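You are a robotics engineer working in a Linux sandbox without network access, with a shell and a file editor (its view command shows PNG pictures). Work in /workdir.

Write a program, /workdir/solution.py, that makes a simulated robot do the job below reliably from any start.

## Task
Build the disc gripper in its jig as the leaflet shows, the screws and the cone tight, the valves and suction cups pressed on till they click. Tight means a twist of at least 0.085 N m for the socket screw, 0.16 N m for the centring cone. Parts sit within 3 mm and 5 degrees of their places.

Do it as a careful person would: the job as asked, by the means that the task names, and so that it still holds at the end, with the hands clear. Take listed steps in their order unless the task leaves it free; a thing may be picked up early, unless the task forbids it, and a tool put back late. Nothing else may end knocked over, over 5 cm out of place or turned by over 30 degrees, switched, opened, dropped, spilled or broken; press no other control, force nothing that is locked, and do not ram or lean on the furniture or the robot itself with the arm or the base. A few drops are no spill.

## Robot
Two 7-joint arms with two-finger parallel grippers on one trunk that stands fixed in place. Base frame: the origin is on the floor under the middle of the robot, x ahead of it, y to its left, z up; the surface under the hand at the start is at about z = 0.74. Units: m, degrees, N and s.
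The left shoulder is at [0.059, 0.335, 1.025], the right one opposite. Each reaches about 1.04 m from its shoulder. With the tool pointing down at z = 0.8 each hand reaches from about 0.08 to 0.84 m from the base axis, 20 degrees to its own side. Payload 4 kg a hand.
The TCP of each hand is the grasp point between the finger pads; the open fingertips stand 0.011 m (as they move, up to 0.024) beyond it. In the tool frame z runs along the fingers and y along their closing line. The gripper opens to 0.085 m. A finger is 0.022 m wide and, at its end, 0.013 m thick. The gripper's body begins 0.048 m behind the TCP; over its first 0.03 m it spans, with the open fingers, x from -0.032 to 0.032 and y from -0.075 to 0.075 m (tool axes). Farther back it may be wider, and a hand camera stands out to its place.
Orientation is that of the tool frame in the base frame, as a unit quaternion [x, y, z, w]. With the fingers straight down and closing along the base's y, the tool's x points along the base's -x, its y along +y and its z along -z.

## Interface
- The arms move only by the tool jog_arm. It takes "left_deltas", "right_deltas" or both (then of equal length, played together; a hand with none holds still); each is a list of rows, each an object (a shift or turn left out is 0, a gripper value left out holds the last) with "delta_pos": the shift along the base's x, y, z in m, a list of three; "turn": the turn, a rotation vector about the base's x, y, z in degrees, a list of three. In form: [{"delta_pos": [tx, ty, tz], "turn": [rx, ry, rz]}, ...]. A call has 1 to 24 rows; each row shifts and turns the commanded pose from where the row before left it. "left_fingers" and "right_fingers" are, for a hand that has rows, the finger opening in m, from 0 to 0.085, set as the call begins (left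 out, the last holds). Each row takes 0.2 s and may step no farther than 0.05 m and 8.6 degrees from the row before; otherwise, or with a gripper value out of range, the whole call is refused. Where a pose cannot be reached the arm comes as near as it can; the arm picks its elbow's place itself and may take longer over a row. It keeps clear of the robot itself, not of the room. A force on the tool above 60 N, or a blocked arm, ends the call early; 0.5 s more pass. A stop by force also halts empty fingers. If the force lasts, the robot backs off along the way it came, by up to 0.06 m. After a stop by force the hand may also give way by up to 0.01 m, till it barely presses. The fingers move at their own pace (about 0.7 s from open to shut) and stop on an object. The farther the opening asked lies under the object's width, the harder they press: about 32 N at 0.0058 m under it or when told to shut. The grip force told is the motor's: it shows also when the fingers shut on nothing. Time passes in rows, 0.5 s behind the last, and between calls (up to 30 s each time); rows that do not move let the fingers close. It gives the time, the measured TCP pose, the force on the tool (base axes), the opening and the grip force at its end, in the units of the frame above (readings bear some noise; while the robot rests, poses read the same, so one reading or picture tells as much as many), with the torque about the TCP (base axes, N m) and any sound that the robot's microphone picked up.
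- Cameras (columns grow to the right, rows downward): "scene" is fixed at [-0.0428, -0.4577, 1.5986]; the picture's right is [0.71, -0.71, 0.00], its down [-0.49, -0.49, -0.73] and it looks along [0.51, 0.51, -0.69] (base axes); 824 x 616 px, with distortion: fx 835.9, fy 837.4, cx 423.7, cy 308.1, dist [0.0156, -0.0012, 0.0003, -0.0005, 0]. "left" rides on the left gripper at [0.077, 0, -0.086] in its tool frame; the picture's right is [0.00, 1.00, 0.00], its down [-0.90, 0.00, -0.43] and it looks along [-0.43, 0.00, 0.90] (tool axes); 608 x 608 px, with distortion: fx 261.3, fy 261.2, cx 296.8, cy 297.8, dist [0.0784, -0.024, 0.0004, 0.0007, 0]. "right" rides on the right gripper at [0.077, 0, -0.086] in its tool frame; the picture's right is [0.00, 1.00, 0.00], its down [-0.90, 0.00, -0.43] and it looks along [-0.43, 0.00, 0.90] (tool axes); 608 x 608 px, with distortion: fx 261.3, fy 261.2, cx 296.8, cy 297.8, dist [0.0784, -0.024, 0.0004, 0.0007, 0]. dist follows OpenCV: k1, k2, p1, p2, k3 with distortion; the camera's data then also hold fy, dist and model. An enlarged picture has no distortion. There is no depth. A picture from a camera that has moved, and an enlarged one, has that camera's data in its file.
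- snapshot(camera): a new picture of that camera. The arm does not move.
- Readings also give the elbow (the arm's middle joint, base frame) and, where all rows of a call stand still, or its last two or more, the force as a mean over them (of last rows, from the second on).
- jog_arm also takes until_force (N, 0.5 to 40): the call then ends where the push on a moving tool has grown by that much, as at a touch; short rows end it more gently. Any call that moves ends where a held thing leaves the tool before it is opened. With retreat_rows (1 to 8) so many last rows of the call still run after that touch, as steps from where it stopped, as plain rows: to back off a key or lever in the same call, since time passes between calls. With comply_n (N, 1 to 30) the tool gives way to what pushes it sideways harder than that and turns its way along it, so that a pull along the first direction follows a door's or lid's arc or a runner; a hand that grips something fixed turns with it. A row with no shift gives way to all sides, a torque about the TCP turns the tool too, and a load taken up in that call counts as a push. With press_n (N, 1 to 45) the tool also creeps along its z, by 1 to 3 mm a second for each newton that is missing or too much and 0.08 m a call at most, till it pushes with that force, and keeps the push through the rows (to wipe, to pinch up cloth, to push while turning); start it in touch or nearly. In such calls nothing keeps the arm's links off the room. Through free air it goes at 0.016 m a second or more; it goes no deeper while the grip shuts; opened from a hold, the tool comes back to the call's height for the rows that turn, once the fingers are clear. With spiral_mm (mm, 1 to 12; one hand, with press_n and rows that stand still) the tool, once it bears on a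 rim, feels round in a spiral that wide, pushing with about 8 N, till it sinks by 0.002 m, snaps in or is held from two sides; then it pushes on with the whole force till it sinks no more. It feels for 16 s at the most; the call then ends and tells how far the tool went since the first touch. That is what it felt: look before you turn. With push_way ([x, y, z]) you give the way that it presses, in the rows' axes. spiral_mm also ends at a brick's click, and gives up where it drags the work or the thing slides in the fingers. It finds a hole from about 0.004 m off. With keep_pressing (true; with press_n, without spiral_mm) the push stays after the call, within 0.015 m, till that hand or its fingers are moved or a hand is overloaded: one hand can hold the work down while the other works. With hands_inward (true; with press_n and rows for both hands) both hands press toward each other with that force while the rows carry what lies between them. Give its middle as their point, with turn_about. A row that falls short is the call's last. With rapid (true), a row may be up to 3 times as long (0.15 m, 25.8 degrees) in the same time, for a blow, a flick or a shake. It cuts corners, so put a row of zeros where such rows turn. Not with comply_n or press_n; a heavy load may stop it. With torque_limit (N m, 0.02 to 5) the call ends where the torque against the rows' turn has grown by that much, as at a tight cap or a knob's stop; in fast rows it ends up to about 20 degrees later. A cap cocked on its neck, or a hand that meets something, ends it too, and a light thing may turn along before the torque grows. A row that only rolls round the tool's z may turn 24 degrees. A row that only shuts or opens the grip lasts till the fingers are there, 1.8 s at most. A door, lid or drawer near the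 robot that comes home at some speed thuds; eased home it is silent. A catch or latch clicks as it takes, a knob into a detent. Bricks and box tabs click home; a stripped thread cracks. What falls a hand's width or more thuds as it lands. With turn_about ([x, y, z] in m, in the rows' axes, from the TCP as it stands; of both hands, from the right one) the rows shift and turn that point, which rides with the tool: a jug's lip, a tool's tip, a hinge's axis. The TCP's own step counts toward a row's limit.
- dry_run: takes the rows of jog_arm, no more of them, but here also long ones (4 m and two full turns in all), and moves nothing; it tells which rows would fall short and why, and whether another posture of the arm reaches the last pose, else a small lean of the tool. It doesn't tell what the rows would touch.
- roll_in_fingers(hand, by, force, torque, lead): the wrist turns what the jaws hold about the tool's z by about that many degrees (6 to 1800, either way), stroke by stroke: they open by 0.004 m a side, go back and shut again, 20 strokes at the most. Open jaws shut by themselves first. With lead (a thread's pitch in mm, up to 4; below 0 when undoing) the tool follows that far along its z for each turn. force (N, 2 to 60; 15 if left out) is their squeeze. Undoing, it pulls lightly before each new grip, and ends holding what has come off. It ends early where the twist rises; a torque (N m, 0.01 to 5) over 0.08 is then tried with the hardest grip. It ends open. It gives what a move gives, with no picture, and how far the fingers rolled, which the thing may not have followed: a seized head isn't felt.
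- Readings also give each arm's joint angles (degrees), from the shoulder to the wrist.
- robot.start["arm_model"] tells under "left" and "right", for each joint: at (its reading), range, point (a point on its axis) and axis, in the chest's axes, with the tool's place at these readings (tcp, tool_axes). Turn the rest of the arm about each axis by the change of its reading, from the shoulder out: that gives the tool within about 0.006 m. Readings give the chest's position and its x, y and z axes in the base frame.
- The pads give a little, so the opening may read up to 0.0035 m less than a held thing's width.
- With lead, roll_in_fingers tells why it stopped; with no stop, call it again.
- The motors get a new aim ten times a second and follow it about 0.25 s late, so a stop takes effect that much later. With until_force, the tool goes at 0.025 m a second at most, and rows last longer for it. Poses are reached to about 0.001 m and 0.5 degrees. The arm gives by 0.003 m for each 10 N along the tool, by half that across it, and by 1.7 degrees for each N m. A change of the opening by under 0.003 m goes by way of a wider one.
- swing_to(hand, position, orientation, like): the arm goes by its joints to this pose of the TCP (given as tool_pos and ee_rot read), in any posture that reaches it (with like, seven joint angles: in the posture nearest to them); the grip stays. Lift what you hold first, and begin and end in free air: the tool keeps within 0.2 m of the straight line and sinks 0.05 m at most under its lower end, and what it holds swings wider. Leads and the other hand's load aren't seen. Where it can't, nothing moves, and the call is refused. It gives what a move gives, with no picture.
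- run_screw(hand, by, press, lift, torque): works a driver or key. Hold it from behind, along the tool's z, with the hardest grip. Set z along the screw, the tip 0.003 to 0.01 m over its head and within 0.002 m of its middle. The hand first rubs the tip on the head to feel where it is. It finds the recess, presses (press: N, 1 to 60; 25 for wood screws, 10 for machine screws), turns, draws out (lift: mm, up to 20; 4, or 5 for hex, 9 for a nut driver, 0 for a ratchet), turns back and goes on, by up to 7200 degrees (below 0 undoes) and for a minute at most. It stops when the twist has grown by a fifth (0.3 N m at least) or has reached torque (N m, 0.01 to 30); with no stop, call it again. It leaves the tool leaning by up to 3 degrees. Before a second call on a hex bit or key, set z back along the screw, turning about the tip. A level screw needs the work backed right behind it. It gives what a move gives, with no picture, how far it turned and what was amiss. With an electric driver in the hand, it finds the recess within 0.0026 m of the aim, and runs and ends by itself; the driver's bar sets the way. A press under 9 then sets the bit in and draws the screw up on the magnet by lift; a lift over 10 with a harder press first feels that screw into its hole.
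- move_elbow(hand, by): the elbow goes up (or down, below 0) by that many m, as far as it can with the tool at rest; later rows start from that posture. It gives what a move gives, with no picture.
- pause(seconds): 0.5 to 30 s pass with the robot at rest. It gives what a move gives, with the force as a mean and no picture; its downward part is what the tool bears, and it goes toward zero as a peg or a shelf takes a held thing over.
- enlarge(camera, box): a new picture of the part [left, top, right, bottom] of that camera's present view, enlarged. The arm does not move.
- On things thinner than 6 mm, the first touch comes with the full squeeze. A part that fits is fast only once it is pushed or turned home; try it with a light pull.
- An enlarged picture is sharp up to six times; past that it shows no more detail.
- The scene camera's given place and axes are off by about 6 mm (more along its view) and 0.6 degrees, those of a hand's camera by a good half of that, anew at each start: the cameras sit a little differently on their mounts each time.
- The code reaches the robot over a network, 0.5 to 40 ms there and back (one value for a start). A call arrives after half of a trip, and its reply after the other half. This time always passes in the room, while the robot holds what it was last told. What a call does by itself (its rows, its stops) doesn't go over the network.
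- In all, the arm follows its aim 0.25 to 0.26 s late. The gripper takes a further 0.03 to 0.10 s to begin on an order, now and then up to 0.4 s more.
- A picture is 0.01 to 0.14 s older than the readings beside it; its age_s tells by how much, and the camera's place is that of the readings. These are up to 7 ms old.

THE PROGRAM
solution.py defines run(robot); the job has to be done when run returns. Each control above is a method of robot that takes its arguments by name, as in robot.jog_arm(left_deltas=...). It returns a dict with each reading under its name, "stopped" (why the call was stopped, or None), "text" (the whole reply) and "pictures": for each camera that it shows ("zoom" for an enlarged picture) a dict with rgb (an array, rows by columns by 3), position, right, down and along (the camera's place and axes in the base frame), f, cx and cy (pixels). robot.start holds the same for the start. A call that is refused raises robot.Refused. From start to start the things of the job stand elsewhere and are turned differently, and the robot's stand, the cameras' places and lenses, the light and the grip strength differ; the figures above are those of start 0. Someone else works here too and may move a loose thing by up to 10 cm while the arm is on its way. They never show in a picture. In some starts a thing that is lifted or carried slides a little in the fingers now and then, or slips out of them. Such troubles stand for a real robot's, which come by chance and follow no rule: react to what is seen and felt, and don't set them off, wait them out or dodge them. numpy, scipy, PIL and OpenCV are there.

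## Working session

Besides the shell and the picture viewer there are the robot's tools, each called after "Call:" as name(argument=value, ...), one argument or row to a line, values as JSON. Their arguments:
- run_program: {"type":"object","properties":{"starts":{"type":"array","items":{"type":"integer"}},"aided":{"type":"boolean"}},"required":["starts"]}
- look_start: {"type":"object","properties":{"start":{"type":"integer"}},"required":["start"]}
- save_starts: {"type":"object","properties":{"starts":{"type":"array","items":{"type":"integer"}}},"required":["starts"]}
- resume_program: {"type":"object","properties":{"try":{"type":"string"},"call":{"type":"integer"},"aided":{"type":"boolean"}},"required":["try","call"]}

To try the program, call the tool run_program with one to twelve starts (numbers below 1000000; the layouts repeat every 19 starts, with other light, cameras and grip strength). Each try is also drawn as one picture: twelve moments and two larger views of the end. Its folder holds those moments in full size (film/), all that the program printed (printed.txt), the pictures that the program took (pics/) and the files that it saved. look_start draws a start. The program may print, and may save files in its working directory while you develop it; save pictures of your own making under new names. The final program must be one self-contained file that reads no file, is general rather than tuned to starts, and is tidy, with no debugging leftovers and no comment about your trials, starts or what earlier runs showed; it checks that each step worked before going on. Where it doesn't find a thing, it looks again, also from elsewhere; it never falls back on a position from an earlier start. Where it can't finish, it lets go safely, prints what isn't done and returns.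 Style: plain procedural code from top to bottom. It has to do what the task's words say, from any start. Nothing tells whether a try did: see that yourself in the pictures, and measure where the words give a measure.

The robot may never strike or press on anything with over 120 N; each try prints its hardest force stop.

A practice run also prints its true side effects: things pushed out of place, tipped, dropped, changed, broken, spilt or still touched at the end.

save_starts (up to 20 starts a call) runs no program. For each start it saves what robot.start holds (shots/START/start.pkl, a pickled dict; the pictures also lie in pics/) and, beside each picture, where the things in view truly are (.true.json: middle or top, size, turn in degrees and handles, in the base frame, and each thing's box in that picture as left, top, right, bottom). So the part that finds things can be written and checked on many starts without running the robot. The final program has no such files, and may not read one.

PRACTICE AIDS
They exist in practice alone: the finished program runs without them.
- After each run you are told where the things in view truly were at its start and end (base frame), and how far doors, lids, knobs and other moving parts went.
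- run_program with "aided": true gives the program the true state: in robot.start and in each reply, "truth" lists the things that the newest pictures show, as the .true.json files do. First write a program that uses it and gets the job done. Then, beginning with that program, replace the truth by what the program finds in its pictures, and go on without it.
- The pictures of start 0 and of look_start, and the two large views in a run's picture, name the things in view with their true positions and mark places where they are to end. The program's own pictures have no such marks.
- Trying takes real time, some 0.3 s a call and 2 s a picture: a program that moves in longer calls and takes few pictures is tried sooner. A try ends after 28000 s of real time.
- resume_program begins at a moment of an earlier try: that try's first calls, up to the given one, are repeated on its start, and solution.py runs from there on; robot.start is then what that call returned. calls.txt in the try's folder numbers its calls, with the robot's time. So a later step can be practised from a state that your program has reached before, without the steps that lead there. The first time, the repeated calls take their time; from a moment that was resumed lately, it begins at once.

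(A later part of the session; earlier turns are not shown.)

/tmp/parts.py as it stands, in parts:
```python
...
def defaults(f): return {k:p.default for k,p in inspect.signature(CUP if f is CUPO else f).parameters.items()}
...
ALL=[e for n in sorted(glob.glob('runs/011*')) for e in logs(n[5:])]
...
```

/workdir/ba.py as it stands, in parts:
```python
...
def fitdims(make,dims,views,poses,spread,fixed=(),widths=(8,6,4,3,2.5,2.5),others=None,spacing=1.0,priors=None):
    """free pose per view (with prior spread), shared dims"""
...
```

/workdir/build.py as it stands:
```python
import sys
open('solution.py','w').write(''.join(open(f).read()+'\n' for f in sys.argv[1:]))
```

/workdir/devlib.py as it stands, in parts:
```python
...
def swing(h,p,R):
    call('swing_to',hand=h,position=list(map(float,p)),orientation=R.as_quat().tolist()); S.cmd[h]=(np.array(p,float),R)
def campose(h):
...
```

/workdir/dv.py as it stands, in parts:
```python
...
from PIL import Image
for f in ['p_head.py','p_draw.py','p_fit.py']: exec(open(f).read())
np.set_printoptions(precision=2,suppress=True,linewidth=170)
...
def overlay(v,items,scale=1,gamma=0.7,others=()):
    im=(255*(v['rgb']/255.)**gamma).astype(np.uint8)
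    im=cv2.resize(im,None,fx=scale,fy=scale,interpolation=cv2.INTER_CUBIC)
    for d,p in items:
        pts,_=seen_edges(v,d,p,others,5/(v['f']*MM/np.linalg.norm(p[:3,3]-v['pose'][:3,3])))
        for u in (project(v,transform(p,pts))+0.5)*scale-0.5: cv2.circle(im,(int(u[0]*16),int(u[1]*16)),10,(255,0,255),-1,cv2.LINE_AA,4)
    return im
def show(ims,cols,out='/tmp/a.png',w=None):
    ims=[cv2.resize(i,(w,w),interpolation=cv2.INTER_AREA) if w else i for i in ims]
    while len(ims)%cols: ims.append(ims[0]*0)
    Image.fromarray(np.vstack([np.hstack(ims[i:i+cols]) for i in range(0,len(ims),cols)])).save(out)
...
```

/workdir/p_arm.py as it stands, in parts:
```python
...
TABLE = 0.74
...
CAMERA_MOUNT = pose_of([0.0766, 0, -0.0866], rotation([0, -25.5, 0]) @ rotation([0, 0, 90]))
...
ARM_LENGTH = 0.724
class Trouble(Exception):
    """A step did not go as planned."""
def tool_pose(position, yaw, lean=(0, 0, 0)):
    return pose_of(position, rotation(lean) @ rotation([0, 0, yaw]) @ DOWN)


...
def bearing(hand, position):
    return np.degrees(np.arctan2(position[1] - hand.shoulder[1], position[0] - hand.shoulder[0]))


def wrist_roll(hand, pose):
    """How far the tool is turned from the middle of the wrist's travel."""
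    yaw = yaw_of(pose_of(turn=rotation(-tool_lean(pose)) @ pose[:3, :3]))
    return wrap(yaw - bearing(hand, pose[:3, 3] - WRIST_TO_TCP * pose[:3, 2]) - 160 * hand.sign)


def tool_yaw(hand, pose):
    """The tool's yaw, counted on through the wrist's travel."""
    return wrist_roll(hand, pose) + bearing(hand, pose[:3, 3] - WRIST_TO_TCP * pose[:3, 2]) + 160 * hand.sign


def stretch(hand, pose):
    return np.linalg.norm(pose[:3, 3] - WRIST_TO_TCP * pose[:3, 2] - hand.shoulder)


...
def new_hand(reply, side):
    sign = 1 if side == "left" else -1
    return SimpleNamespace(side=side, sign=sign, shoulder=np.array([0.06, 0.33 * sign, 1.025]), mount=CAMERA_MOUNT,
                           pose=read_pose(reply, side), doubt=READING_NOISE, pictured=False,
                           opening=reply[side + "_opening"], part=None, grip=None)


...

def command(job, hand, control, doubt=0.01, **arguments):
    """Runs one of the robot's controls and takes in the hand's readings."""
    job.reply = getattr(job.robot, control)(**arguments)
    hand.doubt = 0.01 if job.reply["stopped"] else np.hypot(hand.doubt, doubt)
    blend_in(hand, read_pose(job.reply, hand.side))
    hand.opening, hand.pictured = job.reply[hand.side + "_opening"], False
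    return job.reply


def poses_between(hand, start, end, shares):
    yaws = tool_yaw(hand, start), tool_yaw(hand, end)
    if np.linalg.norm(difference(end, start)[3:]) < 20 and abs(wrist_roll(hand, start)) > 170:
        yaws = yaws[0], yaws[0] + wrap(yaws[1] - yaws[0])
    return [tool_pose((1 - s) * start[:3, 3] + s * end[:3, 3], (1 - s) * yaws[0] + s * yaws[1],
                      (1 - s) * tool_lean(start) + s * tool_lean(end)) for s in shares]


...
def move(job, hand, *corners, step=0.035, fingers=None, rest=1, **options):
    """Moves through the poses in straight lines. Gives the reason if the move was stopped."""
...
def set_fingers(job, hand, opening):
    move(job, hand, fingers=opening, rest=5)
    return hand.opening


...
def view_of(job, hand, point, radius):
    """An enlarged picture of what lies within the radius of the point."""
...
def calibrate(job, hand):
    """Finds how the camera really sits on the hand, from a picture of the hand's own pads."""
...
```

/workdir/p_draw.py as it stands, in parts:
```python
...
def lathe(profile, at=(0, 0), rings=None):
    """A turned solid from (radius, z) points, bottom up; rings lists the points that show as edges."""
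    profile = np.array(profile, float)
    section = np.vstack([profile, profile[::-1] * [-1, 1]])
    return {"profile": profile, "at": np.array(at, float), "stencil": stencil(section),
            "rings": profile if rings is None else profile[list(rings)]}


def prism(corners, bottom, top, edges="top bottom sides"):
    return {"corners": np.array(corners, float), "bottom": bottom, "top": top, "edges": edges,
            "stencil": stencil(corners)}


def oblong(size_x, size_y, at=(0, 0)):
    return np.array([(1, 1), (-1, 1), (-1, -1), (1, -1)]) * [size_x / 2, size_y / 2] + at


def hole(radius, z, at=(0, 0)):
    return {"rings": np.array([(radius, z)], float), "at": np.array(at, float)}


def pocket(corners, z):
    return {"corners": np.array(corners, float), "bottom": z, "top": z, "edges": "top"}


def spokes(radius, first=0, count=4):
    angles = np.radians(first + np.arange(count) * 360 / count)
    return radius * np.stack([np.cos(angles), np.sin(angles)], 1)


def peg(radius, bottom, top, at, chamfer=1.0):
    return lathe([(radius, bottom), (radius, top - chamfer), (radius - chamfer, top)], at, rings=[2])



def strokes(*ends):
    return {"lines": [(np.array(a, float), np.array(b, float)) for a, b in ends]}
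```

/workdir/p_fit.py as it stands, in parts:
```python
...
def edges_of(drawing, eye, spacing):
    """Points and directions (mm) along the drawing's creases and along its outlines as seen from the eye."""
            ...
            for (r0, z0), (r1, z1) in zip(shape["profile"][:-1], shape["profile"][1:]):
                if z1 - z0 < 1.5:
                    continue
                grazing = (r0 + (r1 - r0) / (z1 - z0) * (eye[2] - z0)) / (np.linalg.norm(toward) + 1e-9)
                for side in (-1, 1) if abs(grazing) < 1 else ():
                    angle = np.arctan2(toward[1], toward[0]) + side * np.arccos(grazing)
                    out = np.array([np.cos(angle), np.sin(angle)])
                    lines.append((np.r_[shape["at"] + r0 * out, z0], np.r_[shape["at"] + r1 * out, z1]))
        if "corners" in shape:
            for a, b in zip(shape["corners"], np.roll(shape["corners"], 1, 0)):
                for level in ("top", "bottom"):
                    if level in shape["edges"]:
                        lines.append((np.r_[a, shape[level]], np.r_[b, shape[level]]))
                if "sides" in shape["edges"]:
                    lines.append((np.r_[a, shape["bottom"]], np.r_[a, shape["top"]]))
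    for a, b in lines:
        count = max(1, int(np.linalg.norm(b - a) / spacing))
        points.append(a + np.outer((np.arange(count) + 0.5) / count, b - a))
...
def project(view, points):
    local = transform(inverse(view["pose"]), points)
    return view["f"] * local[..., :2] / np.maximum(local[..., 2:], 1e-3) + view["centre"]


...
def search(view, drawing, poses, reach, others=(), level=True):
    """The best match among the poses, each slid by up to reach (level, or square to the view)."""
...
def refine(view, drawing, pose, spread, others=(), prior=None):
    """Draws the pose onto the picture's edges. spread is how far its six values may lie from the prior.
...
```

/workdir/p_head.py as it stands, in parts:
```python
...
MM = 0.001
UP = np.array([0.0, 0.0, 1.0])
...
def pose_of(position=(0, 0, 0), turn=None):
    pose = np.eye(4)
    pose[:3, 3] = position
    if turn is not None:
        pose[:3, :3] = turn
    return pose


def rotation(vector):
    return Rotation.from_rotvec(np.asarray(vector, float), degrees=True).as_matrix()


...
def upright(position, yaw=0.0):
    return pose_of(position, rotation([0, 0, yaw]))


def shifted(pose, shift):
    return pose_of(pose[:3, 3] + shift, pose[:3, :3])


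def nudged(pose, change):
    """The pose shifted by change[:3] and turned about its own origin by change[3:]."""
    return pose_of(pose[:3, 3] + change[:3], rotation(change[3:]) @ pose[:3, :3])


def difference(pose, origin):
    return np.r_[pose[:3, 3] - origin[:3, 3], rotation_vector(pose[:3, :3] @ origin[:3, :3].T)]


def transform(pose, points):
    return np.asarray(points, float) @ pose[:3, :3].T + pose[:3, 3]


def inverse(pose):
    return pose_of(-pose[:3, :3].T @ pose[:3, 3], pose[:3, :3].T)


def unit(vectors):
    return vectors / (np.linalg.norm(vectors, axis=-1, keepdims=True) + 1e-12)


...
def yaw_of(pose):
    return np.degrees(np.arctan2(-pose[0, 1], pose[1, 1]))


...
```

```bash
cd /workdir; python3 - <<'E'
s=open('p_fit.py').read()
s=s.replace('''        if "corners" in shape:
            for a, b in zip(''','''        if "hull" in shape:
            rays = unit(shape["hull"] - eye)
            flat = rays @ np.linalg.svd(rays.mean(0, keepdims=True))[2].T
            rim = shape["hull"][cv2.convexHull(np.float32(flat[:, 1:] / flat[:, :1]), returnPoints=False).ravel()]
            lines += zip(rim, np.roll(rim, 1, 0))
        if "corners" in shape:
            for a, b in zip(''')
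open('p_fit.py','w').write(s)
s=open('p_draw.py').read()
s+='''

def rounded_box(size, middle, radius):
    """A box with rounded edges, of which only the outline shows."""
    signs = np.array([(x, y, z) for x in (-1, 1) for y in (-1, 1) for z in (-1, 1)])
    bulges = radius * unit(np.array([(x, y, z) for x in (0, 1) for y in (0, 1) for z in (0, 1)][1:], float))
    return {"hull": (signs[:, None] * (np.array(size) / 2 - radius + bulges)).reshape(-1, 3) + middle}
'''
open('p_draw.py','w').write(s)
E
cat > /tmp/j.py <<'E'
__name__='x'
exec(open('/tmp/parts.py').read())
def JIG(px=26,py=38,tx=58,ty=70,h=37.5,bx=80,by=100,bh=22.5,ex=24,ey=149,eh=5,br=4.2,bd=63.4,bz=9):
    return [pocket(oblong(px,py),h),prism(oblong(tx,ty),bh,h,'top'),prism(oblong(bx,by),0,bh,'top'),prism(oblong(ex,ey),0,eh,'top')]+[hole(br,bz,(0,s*bd)) for s in(-1,1)]
E=[e for e in ALL if e['tag']=='jig']; d=defaults(JIG); VV=[e['view'] for e in E]; sp=[.002,.002,.0008,.1,.1,.3]
for it in range(2):
    D=JIG(**d); JJ=[upright([*e['J'][:2],.74]) for e in E]; PP=[refine(v,D,search(v,D,[J],0.006),sp,(),J)[0] for v,J in zip(VV,JJ)]
    d,P=fitdims(JIG,d,VV,PP,sp,spacing=1.5,widths=(6,4,3,2.5),priors=JJ)
R=np.array([difference(p,J) for p,J in zip(P,JJ)])*[1e3,1e3,1e3,1,1,1]; print(R.mean(0),R.std(0)); print(R[:6])
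ims=[overlay(VV[i],[(JIG(**d),P[i])]) for i in(0,)]
for v in VV: v.pop('slopes')
def KEY(w=18,l=78,h=18,r=4,z=135): return [rounded_box((w,l,h),(0,0,z),r)]
E=[e for e in ALL if e['tag']=='key']; d=defaults(KEY); VV=[e['view'] for e in E]; sp=[.002,.002,.0008,1,1,2]
def RACK(ro=9.5,z=58,ri=4.3,zt=33,w=40,y0=-35): return [lathe([(ro,zt),(ro,z)]),hole(ri,z),strokes(((w/2,y0,zt),(w/2,100,zt)),((-w/2,y0,zt),(-w/2,100,zt)),((w/2,y0,zt),(-w/2,y0,zt)))]
JJ=[upright([*e['K'][:2],.74]) for e in E]
import scipy.optimize as so
def keyres(x,v,J,pose6):
    pass
D=KEY(**d); PP=[refine(v,D,search(v,D,[shifted(J,[0,0,z]) for z in np.arange(-.01,.011,.004)],0.01),[.002,.002,.003,.3,.3,2])[0] for v,J in zip(VV,JJ)]
for p,J in zip(PP,JJ): print((transform(p,[0,0,.135])-J[:3,3])*1e3,difference(p,J)[3:])
ims+=[overlay(VV[i],[(D,PP[i])]) for i in(0,)]
dr=defaults(RACK); D=RACK(**dr);sp=[.002,.002,.0008,.1,.1,.3]; OO=[[([prism(oblong(20,80),125,145)],p)] for p in PP]
PR=[refine(v,D,search(v,D,[J],0.006,O),sp,O,J)[0] for v,J,O in zip(VV,JJ,OO)]
dr,PR=fitdims(RACK,dr,VV,PR,sp,spacing=1.03,widths=(8,6,4,3,2.5),priors=JJ,others=OO); R=np.array([difference(p,J) for p,J in zip(PR,JJ)])*[1e3,1e3,1e3,1,1,1]; print(R.mean(0),R.std(0))
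ims+=[overlay(VV[i],[(RACK(**dr),PR[i])],others=OO[i]) for i in(0,)]
show(ims,3,w=520)
E
python3 /tmp/j.py
```

```text
{'px': 25.34, 'py': 37.42, 'tx': 56.97, 'ty': 69.04, 'h': 39.2, 'bx': 79.3, 'by': 99.31, 'bh': 23.83, 'ex': 23.58, 'ey': 147.86, 'eh': 5.57, 'br': 4.26, 'bd': 62.56, 'bz': 8.74} share 0.7456838233951995
{'px': 25.16, 'py': 37.22, 'tx': 56.43, 'ty': 68.59, 'h': 40.12, 'bx': 78.58, 'by': 98.56, 'bh': 24.95, 'ex': 23.43, 'ey': 146.46, 'eh': 6.35, 'br': 4.43, 'bd': 62.22, 'bz': 9.23} share 0.7874583876811526
[0.14 0.56 0.01 0.07 0.01 0.11] [1.05 0.84 1.3  0.17 0.13 0.13]
[[-1.52 -0.12  2.67 -0.14 -0.02 -0.15]
 [ 0.2   0.63  0.85  0.22 -0.29 -0.19]
 [ 0.24  0.29  1.12  0.06  0.21  0.04]
 [ 1.15  0.49 -1.6   0.19  0.1   0.17]
 [ 0.73  0.79 -1.11 -0.04  0.09  0.13]
 [ 2.43  1.16  0.4   0.17  0.1   0.01]]
[ -0.27   4.2  125.36] [-0.01  0.03 -0.01]
[ -1.49   2.38 125.27] [-0.02  0.04  0.07]
[ -4.42   2.91 125.06] [-0.01 -0.02  0.02]
[ -1.72  -3.23 125.02] [ 0.03 -0.02  0.02]
[ -0.89   1.97 125.1 ] [-0.01  0.05  0.02]
[ -3.69   2.49 125.37] [-0.   -0.01 -0.04]
[ -1.51   2.88 124.75] [ 0.02 -0.02  0.04]
[ -1.86   1.21 125.82] [0.   0.03 0.1 ]
[ -4.59   0.41 125.24] [ 0.   -0.01 -0.07]
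[  0.41   4.3  125.27] [-0.    0.03 -0.03]
[ -0.39   4.01 125.66] [ 0.01  0.02 -0.  ]
[ -1.55   3.06 124.77] [ 0.01 -0.02 -0.1 ]
[ -1.66   3.01 124.83] [ 0.02 -0.03 -0.07]
[ -1.13   1.13 125.36] [-0.    0.04  0.1 ]
[ -4.98   0.21 124.85] [-0.01 -0.02 -0.02]
[ -0.17   3.97 125.13] [ 0.02 -0.03 -0.03]
[ -0.89   3.2  125.74] [-0.01  0.03  0.08]
[ -0.93   1.76 124.99] [-0.01  0.03 -0.38]
{'ro': 11.38, 'z': 56.81, 'ri': 4.64, 'zt': 30.06, 'w': 40.51, 'y0': -36.0} share 0.7604055525390311
[ 0.59  1.64 -0.04  0.01 -0.01 -0.  ] [0.43 0.56 0.66 0.04 0.03 0.13]
```

View /tmp/a.png

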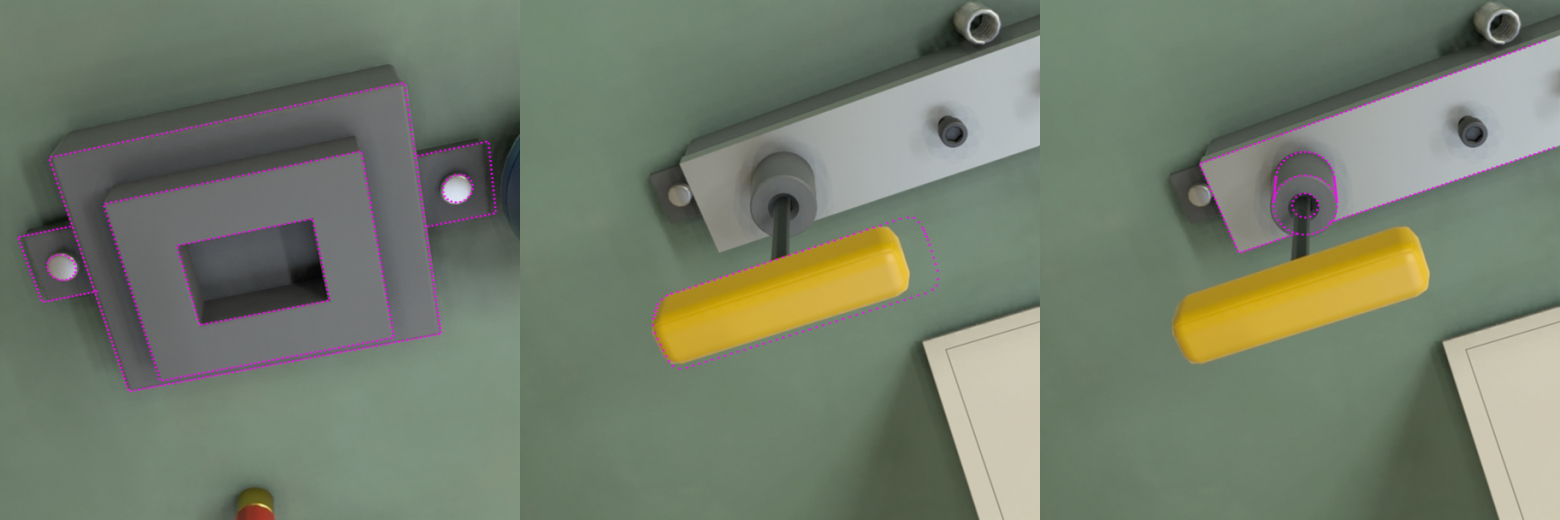

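```bash
cd /workdir; cat > /tmp/j2.py <<'E'
__name__='x'
exec(open('/tmp/parts.py').read())
from scipy.optimize import least_squares
E=[e for e in ALL if e['tag']=='key']; VV=[e['view'] for e in E]
CC=[]
for v in VV:
    im=cv2.GaussianBlur(v['rgb'].astype(np.float32),(0,0),1); y=(im[...,0]-im[...,2])/(im.sum(2)+10)
    m=(y>0.17)&(im[...,1]>0.55*im[...,0]); lab,n=ndimage.label(m); k=np.argmax(np.bincount(lab.ravel())[1:])+1
    c=np.argwhere(lab==k)[:,::-1].astype(float); CC.append(c)
A=spokes(1,0,24)
def res(x):
    w,l,h,r,z=x[:5]; out=[]
    H=rounded_box((w,l,h),(0,0,0),r)['hull']*MM
    for i,(v,c) in enumerate(zip(VV,CC)):
        k=5+5*(i//3); p=pose_of([*(E[i]['K'][:2]+x[k:k+2]*MM),.74+z*MM],rotation(x[k+2:k+5]))
        d=(project(v,transform(p,H))@A.T).max(0)-(c@A.T).max(0)-.3
        sh=np.linalg.lstsq(A,d,rcond=None)[0]; out+=[d-A@sh,sh/3]
    return np.concatenate(out)
o=least_squares(res,np.r_[16,70,16,4,125,np.zeros(30)]); print(o.x[:5],'\n',o.x[5:].reshape(6,5),np.std(o.fun))
E
python3 /tmp/j2.py
```

```text
[ 16.74  70.78  20.79   5.5  129.32] 
 [[-2.38  0.62  1.11 -3.15  0.26]
 [-2.55  0.86  0.09 -1.73  0.03]
 [-3.33  1.   -0.56 -1.98 -0.05]
 [-2.27  1.14  2.38 -2.77  0.84]
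 [-2.91  0.7   0.25 -2.39  0.12]
 [-4.02  2.73 -1.13  3.18 -0.13]] 1.1915033633678127
```

```bash
cd /workdir; cat > p_parts.py <<'E'


JIG = [pocket(oblong(25.2, 37.2), 40.1), prism(oblong(56.4, 68.6), 25, 40.1, "top"),
       prism(oblong(78.6, 98.6), 0, 25, "top"), prism(oblong(23.4, 146.5), 0, 6.3, "top"),
       hole(4.4, 9.2, (0, 62.2)), hole(4.4, 9.2, (0, -62.2))]
RACK = [lathe([(11.4, 30), (11.4, 56.8)]), hole(4.6, 56.8), prism(oblong(40.5, 164, (0, 46)), 0, 30, "top")]
KEY = [rounded_box((16.7, 70.8, 20.8), (0, 0, 105), 5.5), prism(oblong(15, 69), 96, 114, ""),
       lathe([(2.7, 0), (2.7, 96)], rings=[0])]
BLOCK = ([lathe([(28.05, 17.8), (28.05, 38)]), prism(oblong(36, 24), 0, 16, "")]
         + [peg(3, 38, 50.4, at, 1.07) for at in spokes(19.05, 90, 2)]
         + [hole(2.93, 38, at) for at in spokes(19.05, 0, 2)])
PLATE_OUTLINE = [rotation([0, 0, 45 + 90 * quarter])[:2, :2] @ corner for quarter in range(4)
                 for corner in [(24.05, -24.05), (32, -11.05), (74, -11.05), (81.8, -7.8), (85, 0), (81.8, 7.8),
                                (74, 11.05), (32, 11.05)]]
NIPPLES, POSTS = spokes(45, 45), spokes(74, 45)
PLATE = ([prism(PLATE_OUTLINE, 0, 8, "top"), peg(3.45, 8, 21.8, (0, 0), 0.5)] + [hole(3.27, 8, at) for at in spokes(19)]
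         + [peg(2.93, 8, 17.5, at, 0.7) for at in NIPPLES] + [peg(3.95, 8, 38.4, at) for at in POSTS])
SCREW = [lathe([(3.05, 0), (3.05, 15.86), (4.88, 15.86), (4.88, 21.5), (4.63, 21.9)], rings=[2, 4]), hole(3.28, 21.9)]
CONE = [lathe([(11, 0), (11, 17.8), (18.78, 17.8), (18.78, 30), (18.16, 31.1), (5.47, 48.55)], rings=[2, 4, 5])]
VALVE = [lathe([(7, 1), (7, 10.85), (7.53, 11.15), (7.53, 23.2), (6.76, 24.4)], rings=[0, 2, 4])]
SPRING = [lathe([(6.6, 1.5), (6.6, 21.35)]), hole(5.12, 21.65)]
CUP = [lathe([(8, 0), (8, 9.5), (12.53, 12.5), (8.3, 16.3), (13, 21.95), (12.7, 22.4), (5.2, 16.25)], rings=[0, 2, 4]),
       hole(4.2, 16.55)]


def kind_of(name, drawing, radius, height, width=0, hold=0, repeat=0, match=0.6):
    """width: across the grip; hold: the TCP's height over the foot; repeat: the turn after which it looks the same
    (0 if round); match: the share of its edges that a picture must show for it to count as seen."""
    return SimpleNamespace(name=name, drawing=drawing, radius=radius * MM, height=height * MM, width=width * MM,
                           hold=hold * MM, repeat=repeat, match=match)


KINDS = {kind.name: kind for kind in [
    kind_of("jig", JIG, 75, 40, repeat=180, match=0.5),
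    kind_of("rack", RACK, 60, 57, repeat=360, match=0.5),
    kind_of("key", KEY, 36, 115, 16.5, 100, 180, 0.3),
    kind_of("block", BLOCK, 28, 50, 56, 41, 180),
    kind_of("plate", PLATE, 85, 38, 68, 19.5, 90),
    kind_of("screw", SCREW, 5, 22, 10, 36),
    kind_of("cone", CONE, 19, 48, 37, 36, match=0.5),
    kind_of("valve", VALVE, 7.5, 24, 14.8, 29),
    kind_of("spring", SPRING, 7, 22, 13.7, 28, match=0.33),
    kind_of("cup", CUP, 13, 22, 25, 29)]}
E
cat > p_plan.py <<'E'


# ---------------------------------------------------------------- keeping clear of things

def fingertip(opening):
    """How far the fingertips stand beyond the TCP."""
    return (24 - 13 * (min(opening, 0.085) / 0.085) ** 2.8) * MM


def hand_boxes(opening):
    """The hand as boxes that reach up without end: x from, x to, half the width, lowest z (tool frame)."""
    half = opening / MM / 2
    return MM * np.array([(-11, 11, half + 13, fingertip(opening) / MM), (-11, 11, half + 17, 0),
                          (-20, 20, half + 33, -16), (-20, 20, 77, -34), (-38, 38, 77, -46), (-57, 101, 22, -82),
                          (-57, 84, 48, -135)])


def finger_shapes(opening):
    half = opening / MM / 2
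    return ([prism(oblong(22, 7, (0, side * (half + 3.5))), -16, fingertip(opening) / MM) for side in (-1, 1)]
            + [prism(oblong(22, 26, (0, side * (half + 17))), -60, fingertip(opening) / MM - 6) for side in (-1, 1)])


def new_thing(name, pose, mounted=False):
    return SimpleNamespace(kind=KINDS[name], pose=pose, mounted=mounted, tries=0)


def surface_points(thing):
    shapes = [{**shape, "edges": "top"} if "corners" in shape else shape for shape in thing.kind.drawing]
    return transform(thing.pose, edges_of(shapes, np.array([1.0, 0, 1000]), 5.0)[0] * MM)


def obstacles(job, *left_out):
    held = [hand.part for hand in job.hands]
    things = [thing for thing in job.things if not any(thing is other for other in (*left_out, *held))]
    return np.vstack([job.leaflet] + [surface_points(thing) for thing in things])


def clearance(points, pose, opening, part=None, grip=None):
    """The least distance from the hand, and the part in it, to the points."""
    local = transform(inverse(pose), points[np.abs(points[:, :2] - pose[:2, 3]).max(1) < 0.25])
    boxes = hand_boxes(opening)
    if part is not None:
        radius = part.kind.radius
        boxes = np.vstack([boxes, (grip[0, 3] - radius, grip[0, 3] + radius, radius, grip[2, 3])])
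    x, y, z = local.T[:, :, None]
    gaps = np.stack([np.maximum(boxes[:, 0] - x, x - boxes[:, 1]), np.abs(y) - boxes[:, 2], z - boxes[:, 3]])
    return (np.linalg.norm(np.maximum(gaps, 0), axis=0) + np.minimum(gaps.max(0), 0)).min(initial=0.05)


def within_reach(hand, *poses):
    return all(stretch(hand, pose) < ARM_LENGTH and abs(wrist_roll(hand, pose)) < 152 for pose in poses)


def at_height(pose, z):
    return shifted(pose, UP * (z - pose[2, 3]))


def drawn_in(hand, pose, x_limit):
    """The pose, brought toward the shoulder till it is within reach and no farther ahead than x_limit."""
    inward = unit((hand.shoulder - pose[:3, 3]) * [1, 1, 0]) * 0.005
    for _ in range(60):
        if stretch(hand, pose) > ARM_LENGTH or pose[0, 3] > x_limit:
            pose = shifted(pose, inward)
    return pose


def route(job, hand, target, opening):
    """Corners of a low path to the target that passes over all that stands on the bench."""
    points = obstacles(job)
    below = max(fingertip(0), hand.grip[2, 3] if hand.part else 0)
    lowest = TABLE + 0.06 + below
    best = (-np.inf, None)
    for height in lowest + np.arange(0, 0.2, 0.012):
        for x_limit in (np.inf, job.leaflet[:, 0].min(initial=9) - 0.13):
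            ends = [at_height(pose, max(height, pose[2, 3])) for pose in (hand.pose, target)]
            corners = [drawn_in(hand, ends[0], np.inf), drawn_in(hand, ends[0], x_limit),
                       drawn_in(hand, ends[1], x_limit), drawn_in(hand, ends[1], np.inf)]
            room = np.inf
            for start, end in zip(corners, corners[1:]):
                count = int(np.linalg.norm(end[:3, 3] - start[:3, 3]) / 0.02
                            + abs(tool_yaw(hand, end) - tool_yaw(hand, start)) / 12) + 2
                for pose in poses_between(hand, start, end, np.linspace(0, 1, count)):
                    room = min(room, clearance(points, pose, opening, hand.part, hand.grip))
            if room > best[0] + 0.002:
                best = (room, corners + [target])
            if best[0] > 0.012:
                return best[1]
    return best[1]


def restore_posture(job, hand):
    """Brings an arm whose elbow has strayed back to its usual posture, in free air."""
    move(job, hand, at_height(drawn_in(hand, at_height(hand.pose, 1.02), 0.45), 1.02))
    pose = tool_pose([0.42, 0.3 * hand.sign, 1.05], 30 * hand.sign)
    usual = [-5, 20, -30, 95, 10, 70, 120] if hand.side == "left" else [-30, 25, -55, 95, 22, 72, 150]
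    command(job, hand, "swing_to", hand=hand.side, position=pose[:3, 3].tolist(),
            orientation=Rotation.from_matrix(pose[:3, :3]).as_quat().tolist(), like=usual)


def travel(job, hand, target, fingers=None):
    """Takes the hand to the target, after the other hand has made room."""
    for other in job.hands:
        if other is not hand and np.linalg.norm(other.pose[:3, 3] - parked(other)[:3, 3]) > 0.02 \
                and np.abs(parked(hand) - target).max() > 1e-6:
            travel(job, other, parked(other))
    for _ in range(2):
        opening = hand.opening if fingers is None else max(hand.opening, fingers)
        corners = route(job, hand, target, opening)
        if fingers is not None and clearance(obstacles(job), hand.pose, opening) < 0.005:
            move(job, hand, corners[0], rest=0)
        stopped = move(job, hand, *corners, fingers=fingers, step=0.025 if hand.part else 0.04)
        miss = difference(hand.pose, target)
        if not stopped and np.linalg.norm(miss[:3]) < 0.006 and np.linalg.norm(miss[3:]) < 1.5:
            return
        if stopped:
            raise Trouble(f"the {hand.side} arm was stopped on its way: {stopped}")
        restore_posture(job, hand)
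    raise Trouble(f"the {hand.side} arm does not reach {target[:3, 3].round(3)}")


def parked(hand):
    return tool_pose([0.33, 0.47 * hand.sign, 0.98], 75 * hand.sign)
E
sed -i 's/def command(job, hand, control, doubt=0.01, \*\*arguments):/def command(job, hand, control, doubt=0.01, \/, **arguments):/' p_arm.py
cat > d_log.py <<'E'


import pickle, time
np.set_printoptions(precision=2, suppress=True, linewidth=200)
LOG=[]; TR=open('trace.txt','w'); NC=[0]
def note(*a): print(*a,file=TR,flush=True)
def keep(tag,view,**k):
    ok,j=cv2.imencode('.jpg',view['rgb'],[1,95])
    LOG.append(dict(tag=tag,jpg=j,view={a:view[a] for a in('f','centre','pose')},**k)); return len(LOG)-1
def save(): pickle.dump(LOG,open('log.pkl','wb'))
def mm6(d): return np.round(np.array(d)*[1e3,1e3,1e3,1,1,1],2)
_command,_enlarged,_refine=command,enlarged,refine
def command(job,hand,control,doubt=0.01,/,**a):
    r=_command(job,hand,control,doubt,**a); h=hand.side; NC[0]+=1
    ex=[l for l in r['text'].split('\n') if not l.startswith(('left_','right_','chest','t:','left joints','right joints'))]
    op={k:(round(v,4) if isinstance(v,float) else v) for k,v in a.items() if 'deltas' not in k and k!='hand'}
    note(f"#{NC[0]} {r['t']} {h[0]} {control[:4]}",op or '',np.round(hand.pose[:3,3]*1000,1),f"y{tool_yaw(hand,hand.pose):.0f}",'F',r[h+'_force'],'T',r[h+'_wrist_torque'],'o',r[h+'_opening'],r[h+'_grasp_force'],ex or '')
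    return r
def enlarged(job,hand,box):
    NC[0]+=1; return _enlarged(job,hand,box)
E
cat > p_job.py <<'E'


# ---------------------------------------------------------------- seeing a thing from close by

def shapes_round(job, thing):
    """What may hide parts of the thing: the fingers and its neighbours."""
    near = [(other.kind.drawing, other.pose) for other in job.things if other is not thing
            and np.linalg.norm(other.pose[:2, 3] - thing.pose[:2, 3]) < thing.kind.radius + other.kind.radius + 0.04]
    return near + [(finger_shapes(hand.opening), hand.pose) for hand in job.hands
                   if np.linalg.norm(hand.pose[:2, 3] - thing.pose[:2, 3]) < 0.15]


def measure(job, hand, thing, reach=0.006, turn=4):
    """Looks at a standing thing and corrects its pose. Tells whether it was seen."""
    kind = thing.kind
    middle = transform(thing.pose, [0, 0, kind.height * (0.9 if kind.name == "key" else 0.5)])
    view = view_of(job, hand, middle, np.hypot(kind.radius, min(kind.height, 0.05) / 3) + reach + 0.003)
    others = shapes_round(job, thing)
    turns = np.arange(-turn, turn + 0.1, 2) if kind.repeat else [0]
    guesses = [nudged(thing.pose, np.array([0, 0, z, 0, 0, yaw])) for yaw in turns for z in (-1.2 * MM, 1.2 * MM)]
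    pose = search(view, kind.drawing, guesses, reach, others)
    pose, share = refine(view, kind.drawing, pose, [0.002, 0.002, 0.002, 0.2, 0.2, 2 if kind.repeat else 0.01], others)
    note('  measure',kind.name,keep('m '+kind.name,view,pose=pose,kind=kind.name),mm6(difference(pose,thing.pose)),pose[:3,3]*1e3,round(share,2))
    if share >= kind.match:
        thing.pose = pose
    return share >= kind.match


def measure_grip(job, hand):
    """Looks at the part in the hand and corrects how it sits there. Tells whether it was seen."""
    part, kind = hand.part, hand.part.kind
    view = view_of(job, hand, transform(hand.pose @ hand.grip, [0, 0, kind.height / 2]),
                   np.hypot(kind.radius, kind.height / 3) + 0.008)
    view["pose"] = hand.mount
    others = [(finger_shapes(hand.opening - MM), np.eye(4))]
    guesses = [shifted(hand.grip, [0, 0, z * MM]) for z in (-2, 0, 2, 4)]
    grip = search(view, kind.drawing, guesses, 0.004, others, level=False)
    grip, share = refine(view, kind.drawing, grip, [0.002, 0.002, 0.002, 1, 2, 3 if kind.repeat else 0.01], others)
    note('  grip',kind.name,keep('g '+kind.name,view,pose=grip,kind=kind.name),mm6(difference(grip,hand.grip)),grip[:3,3]*1e3,round(share,2))
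    if share >= kind.match:
        hand.grip = grip
    part.pose = hand.pose @ hand.grip
    return share >= kind.match


# ---------------------------------------------------------------- picking up and setting in

def open_width(kind):
    return min(kind.width + 0.013, 0.083)


def grasps(hand, kind, pose, lean=0):
    """Tool poses in which the hand may hold a part that stands in this pose."""
    position = transform(pose, [0, 0, kind.hold])
    outward = rotation([0, 0, bearing(hand, position)]) @ [0, -lean, 0]
    step = {"plate": 90, "key": 180}.get(kind.name, 15)
    first = yaw_of(pose) + (90 if kind.name == "key" else 0) if kind.repeat else bearing(hand, position)
    return [tool_pose(position, first + yaw, outward) for yaw in range(0, 360, step)]


def places(kind, target):
    """The poses of a part that all fill the target equally well."""
    return [target @ upright([0, 0, 0], yaw) for yaw in range(0, 360, kind.repeat or 15)]


def best_release(job, hand, part, grip, target, points):
    """The tool pose with the most room in which the hand can set the part on the target."""
    best = (-np.inf, None)
    for place in places(part.kind, target):
        pose = place @ inverse(grip)
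        if within_reach(hand, pose, shifted(pose, UP * 0.05)):
            room = clearance(points, pose, min(part.kind.width + 0.008, 0.085))
            worth = min(room, 0.004) + 0.1 * min(room, 0.015) - 3e-6 * abs(abs(wrist_roll(hand, pose)) - 100)
            best = max(best, (worth, pose), key=lambda pair: pair[0])
    return best


def plan(job, parts, targets):
    """The part, hand, grasp and target that leave the most room at both ends."""
    options = []
    fixed = obstacles(job, *[thing for thing in job.things if not thing.mounted])
    for part in parts:
        points = obstacles(job, part)
        for hand in job.hands:
            ends = {}
            for grasp in grasps(hand, part.kind, part.pose):
                if not within_reach(hand, grasp, shifted(grasp, UP * 0.06)):
                    continue
                room = clearance(points, grasp, open_width(part.kind))
                for index, target in enumerate(targets):
                    if part.kind.repeat or index not in ends:
                        ends[index] = best_release(job, hand, part, inverse(grasp) @ part.pose, target, fixed)
                    end_room, release = ends[index]
                    if release is not None:
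                        turn = abs(tool_yaw(hand, release) - tool_yaw(hand, grasp))
                        worth = min(room, 0.012) + end_room - 1e-5 * turn - 0.02 * max(0, stretch(hand, release) - 0.66)
                        options.append((worth, room, part, hand, grasp, index))
    return max(options, key=lambda option: option[0], default=None)


def pick(job, hand, part, grasp):
    kind = part.kind
    grip = inverse(grasp) @ part.pose
    travel(job, hand, shifted(grasp, UP * max(0.045, kind.height - kind.hold + 0.04)), open_width(kind))
    if not measure(job, hand, part):
        raise Trouble(f"the {kind.name} is not where it was")
    grasp = pose_of(transform(part.pose, [0, 0, kind.hold]), grasp[:3, :3])
    if kind.repeat:
        grasp = upright(part.pose[:3, 3], yaw_of(part.pose)) @ inverse(grip)
    move(job, hand, at_height(grasp, hand.pose[2, 3]), rest=0)
    if move(job, hand, grasp, until_force=6):
        raise Trouble(f"the fingers met something at the {kind.name}")
    set_fingers(job, hand, 0)
    hand.part, hand.grip = part, inverse(hand.pose) @ part.pose
    measure_grip(job, hand)
    move(job, hand, shifted(hand.pose, UP * 0.03), step=0.01)


def line_up(job, hand, support, seat, gap, back=0.0):
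    """Brings the held part over its seat (a pose in the support's frame), by what the camera shows of both."""
    fixed = obstacles(job, *[thing for thing in job.things if not thing.mounted])
    release = best_release(job, hand, hand.part, hand.grip, support.pose @ seat, fixed)[1]
    seat = inverse(support.pose) @ release @ hand.grip
    travel(job, hand, shifted(release, UP * (gap + 0.8 * back) - release[:3, 0] * back))
    measure_grip(job, hand)
    measure(job, hand, support)
    release = support.pose @ seat @ inverse(hand.grip)
    change = difference(release, hand.pose)
    move(job, hand, shifted(release, UP * gap), step=0.01, rest=0)
    return release


def let_go(job, hand, rise=0.04):
    part = hand.part
    part.pose, part.mounted = hand.pose @ hand.grip, True
    set_fingers(job, hand, min(part.kind.width + 0.008, 0.085))
    hand.part = None
    move(job, hand, shifted(hand.pose, UP * rise), step=0.015)
E
cat > d_truth.py <<'E'


NAMES={'wrist block':'block','cross plate':'plate','coil spring':'spring','socket screw':'screw','centring cone':'cone','red air valve':'valve','suction cup':'cup'}
def survey_truth(job):
    T=job.robot.start['truth']
    job.things=[new_thing(NAMES[t['name']],upright([*t['centre'][:2],t['foot_top_z'][0]],t['yaw'])) for t in T if t['name'] in NAMES]
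    s1=max([t.pose[:3,3] for t in job.things if t.kind.name=='screw'],key=lambda p:p[1]); J=np.array([s1[0]-.12,s1[1]+.19,TABLE]); K=np.array([s1[0],s1[1]-.1045,TABLE])
    job.things+=[new_thing('jig',upright(J),True),new_thing('rack',upright(K)),new_thing('key',upright(K+[-.003,0,.024]))]
    job.leaflet=np.array([J+[.233+(y+.284)*.087+.3*z,y,z] for y in np.arange(-.29,-.06,.01) for z in np.arange(0,.25,.015)])
def named(job,name): return [t for t in job.things if t.kind.name==name]
def begin(robot):
    job=SimpleNamespace(robot=robot,reply=robot.start,hands=[new_hand(robot.start,s) for s in('left','right')]); survey_truth(job)
    for h in job.hands:
        move(job,h,parked(h),fingers=.03); note(calibrate(job,h),mm6(difference(h.mount,CAMERA_MOUNT)))
    return job
E
cat > e3.py <<'E'
def lower(job,hand,rel,gap,force):
    s=move(job,hand,shifted(hand.pose,-UP*(gap+.002)),step=.004,until_force=force)
    note('  depth left',mm6(difference(hand.pose,rel))); return (hand.pose[2,3]-rel[2,3])
def fetch(job,name,support,seats):
    _,room,part,hand,grasp,i=plan(job,[t for t in named(job,name) if not t.mounted],[support.pose@s for s in seats]); note('==',name,room)
    pick(job,hand,part,grasp); return hand,part,seats.pop(i)
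def run(robot):
    try:
        job=begin(robot); jig=named(job,'jig')[0]
        hand,block,seat=fetch(job,'block',jig,[upright([0,0,.024],90)])
        rel=line_up(job,hand,jig,seat,.024,.035); lower(job,hand,rel,.024,8); let_go(job,hand); measure(job,hand,block)
        hand,plate,seat=fetch(job,'plate',block,[upright([0,0,.038])])
        rel=line_up(job,hand,block,seat,.02,.04); lower(job,hand,rel,.02,8); let_go(job,hand); measure(job,hand,plate)
        holes=[inverse(plate.pose)@block.pose@upright([s*.019,0,.038]) for s in(-1,1)]
        holes=[upright([*min(spokes(.019),key=lambda a:np.linalg.norm(a-h[:2,3])),0]) for h in holes]
        for _ in range(2):
            hand,screw,seat=fetch(job,'screw',plate,holes)
            rel=line_up(job,hand,plate,seat,.018); lower(job,hand,rel,.018,5); let_go(job,hand,.03); measure(job,hand,screw)
    finally: save()
E
python3 build.py p_head.py p_draw.py p_parts.py p_fit.py p_arm.py d_log.py p_plan.py p_job.py d_truth.py e3.py; python3 -c "import ast;ast.parse(open('solution.py').read())"
```

```text
(no output)
```

Call:
run_program(
  starts=[10],
  aided=true,
)

```text
start 10: the program crashed; ended at 115 s after 58 calls; force stops 0; side effects: grip key is still touched; picture: runs/012_start10/film.png
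truly, at the start (base frame, m): wrist block middle [0.476, 0.162, 0.765], turned -93.0 degrees; cross plate middle [0.592, -0.03, 0.759], turned 10.0 degrees; coil spring middle [0.379, 0.167, 0.751], turned 126.0 degrees; coil spring middle [0.569, 0.106, 0.751], turned 91.0 degrees; coil spring middle [0.45, -0.183, 0.751], turned 14.0 degrees; coil spring middle [0.357, -0.048, 0.751], turned -161.0 degrees; socket screw middle [0.588, -0.17, 0.775], turned -90.0 degrees; socket screw middle [0.588, -0.21, 0.775], turned -90.0 degrees; centring cone middle [0.497, -0.145, 0.764], turned 86.0 degrees; red air valve middle [0.442, 0.311, 0.752], turned -28.0 degrees; red air valve middle [0.398, 0.005, 0.752], turned -98.0 degrees; red air valve middle [0.511, 0.254, 0.752], turned 5.0 degrees; red air valve middle [0.315, 0.116, 0.752], turned 109.0 degrees; suction cup middle [0.341, -0.169, 0.751], turned -125.0 degrees; suction cup middle [0.39, 0.089, 0.751], turned -171.0 degrees; suction cup middle [0.397, -0.174, 0.751], turned -63.0 degrees
truly, at the end (base frame, m): wrist block middle [0.468, 0.02, 0.79], turned -90.0 degrees; cross plate middle [0.468, 0.021, 0.822], turned 0.0 degrees; coil spring middle [0.379, 0.167, 0.751], turned 126.0 degrees; coil spring middle [0.569, 0.106, 0.751], turned 91.0 degrees; coil spring middle [0.45, -0.183, 0.751], turned 14.0 degrees; coil spring middle [0.357, -0.048, 0.751], turned -161.0 degrees; socket screw middle [0.464, 0.009, 0.814], turned -137.0 degrees; socket screw middle [0.588, -0.21, 0.775], turned -90.0 degrees; centring cone middle [0.497, -0.145, 0.764], turned 86.0 degrees; red air valve middle [0.442, 0.311, 0.752], turned -28.0 degrees; red air valve middle [0.398, 0.005, 0.752], turned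 -98.0 degrees; red air valve middle [0.511, 0.254, 0.752], turned 5.0 degrees; red air valve middle [0.315, 0.116, 0.752], turned 109.0 degrees; suction cup middle [0.341, -0.169, 0.751], turned -125.0 degrees; suction cup middle [0.39, 0.089, 0.751], turned -171.0 degrees; suction cup middle [0.397, -0.174, 0.751], turned -63.0 degrees
Traceback (most recent call last):
  File "solution.py", line 843, in run
    hand,screw,seat=fetch(job,'screw',plate,holes)
                    ~~~~~^^^^^^^^^^^^^^^^^^^^^^^^^
  File "solution.py", line 832, in fetch
    pick(job,hand,part,grasp); return hand,part,seats.pop(i)
    ~~~~^^^^^^^^^^^^^^^^^^^^^
  File "solution.py", line 783, in pick
    raise Trouble(f"the fingers met something at the {kind.name}")
<run_path>.Trouble: the fingers met something at the screw
```

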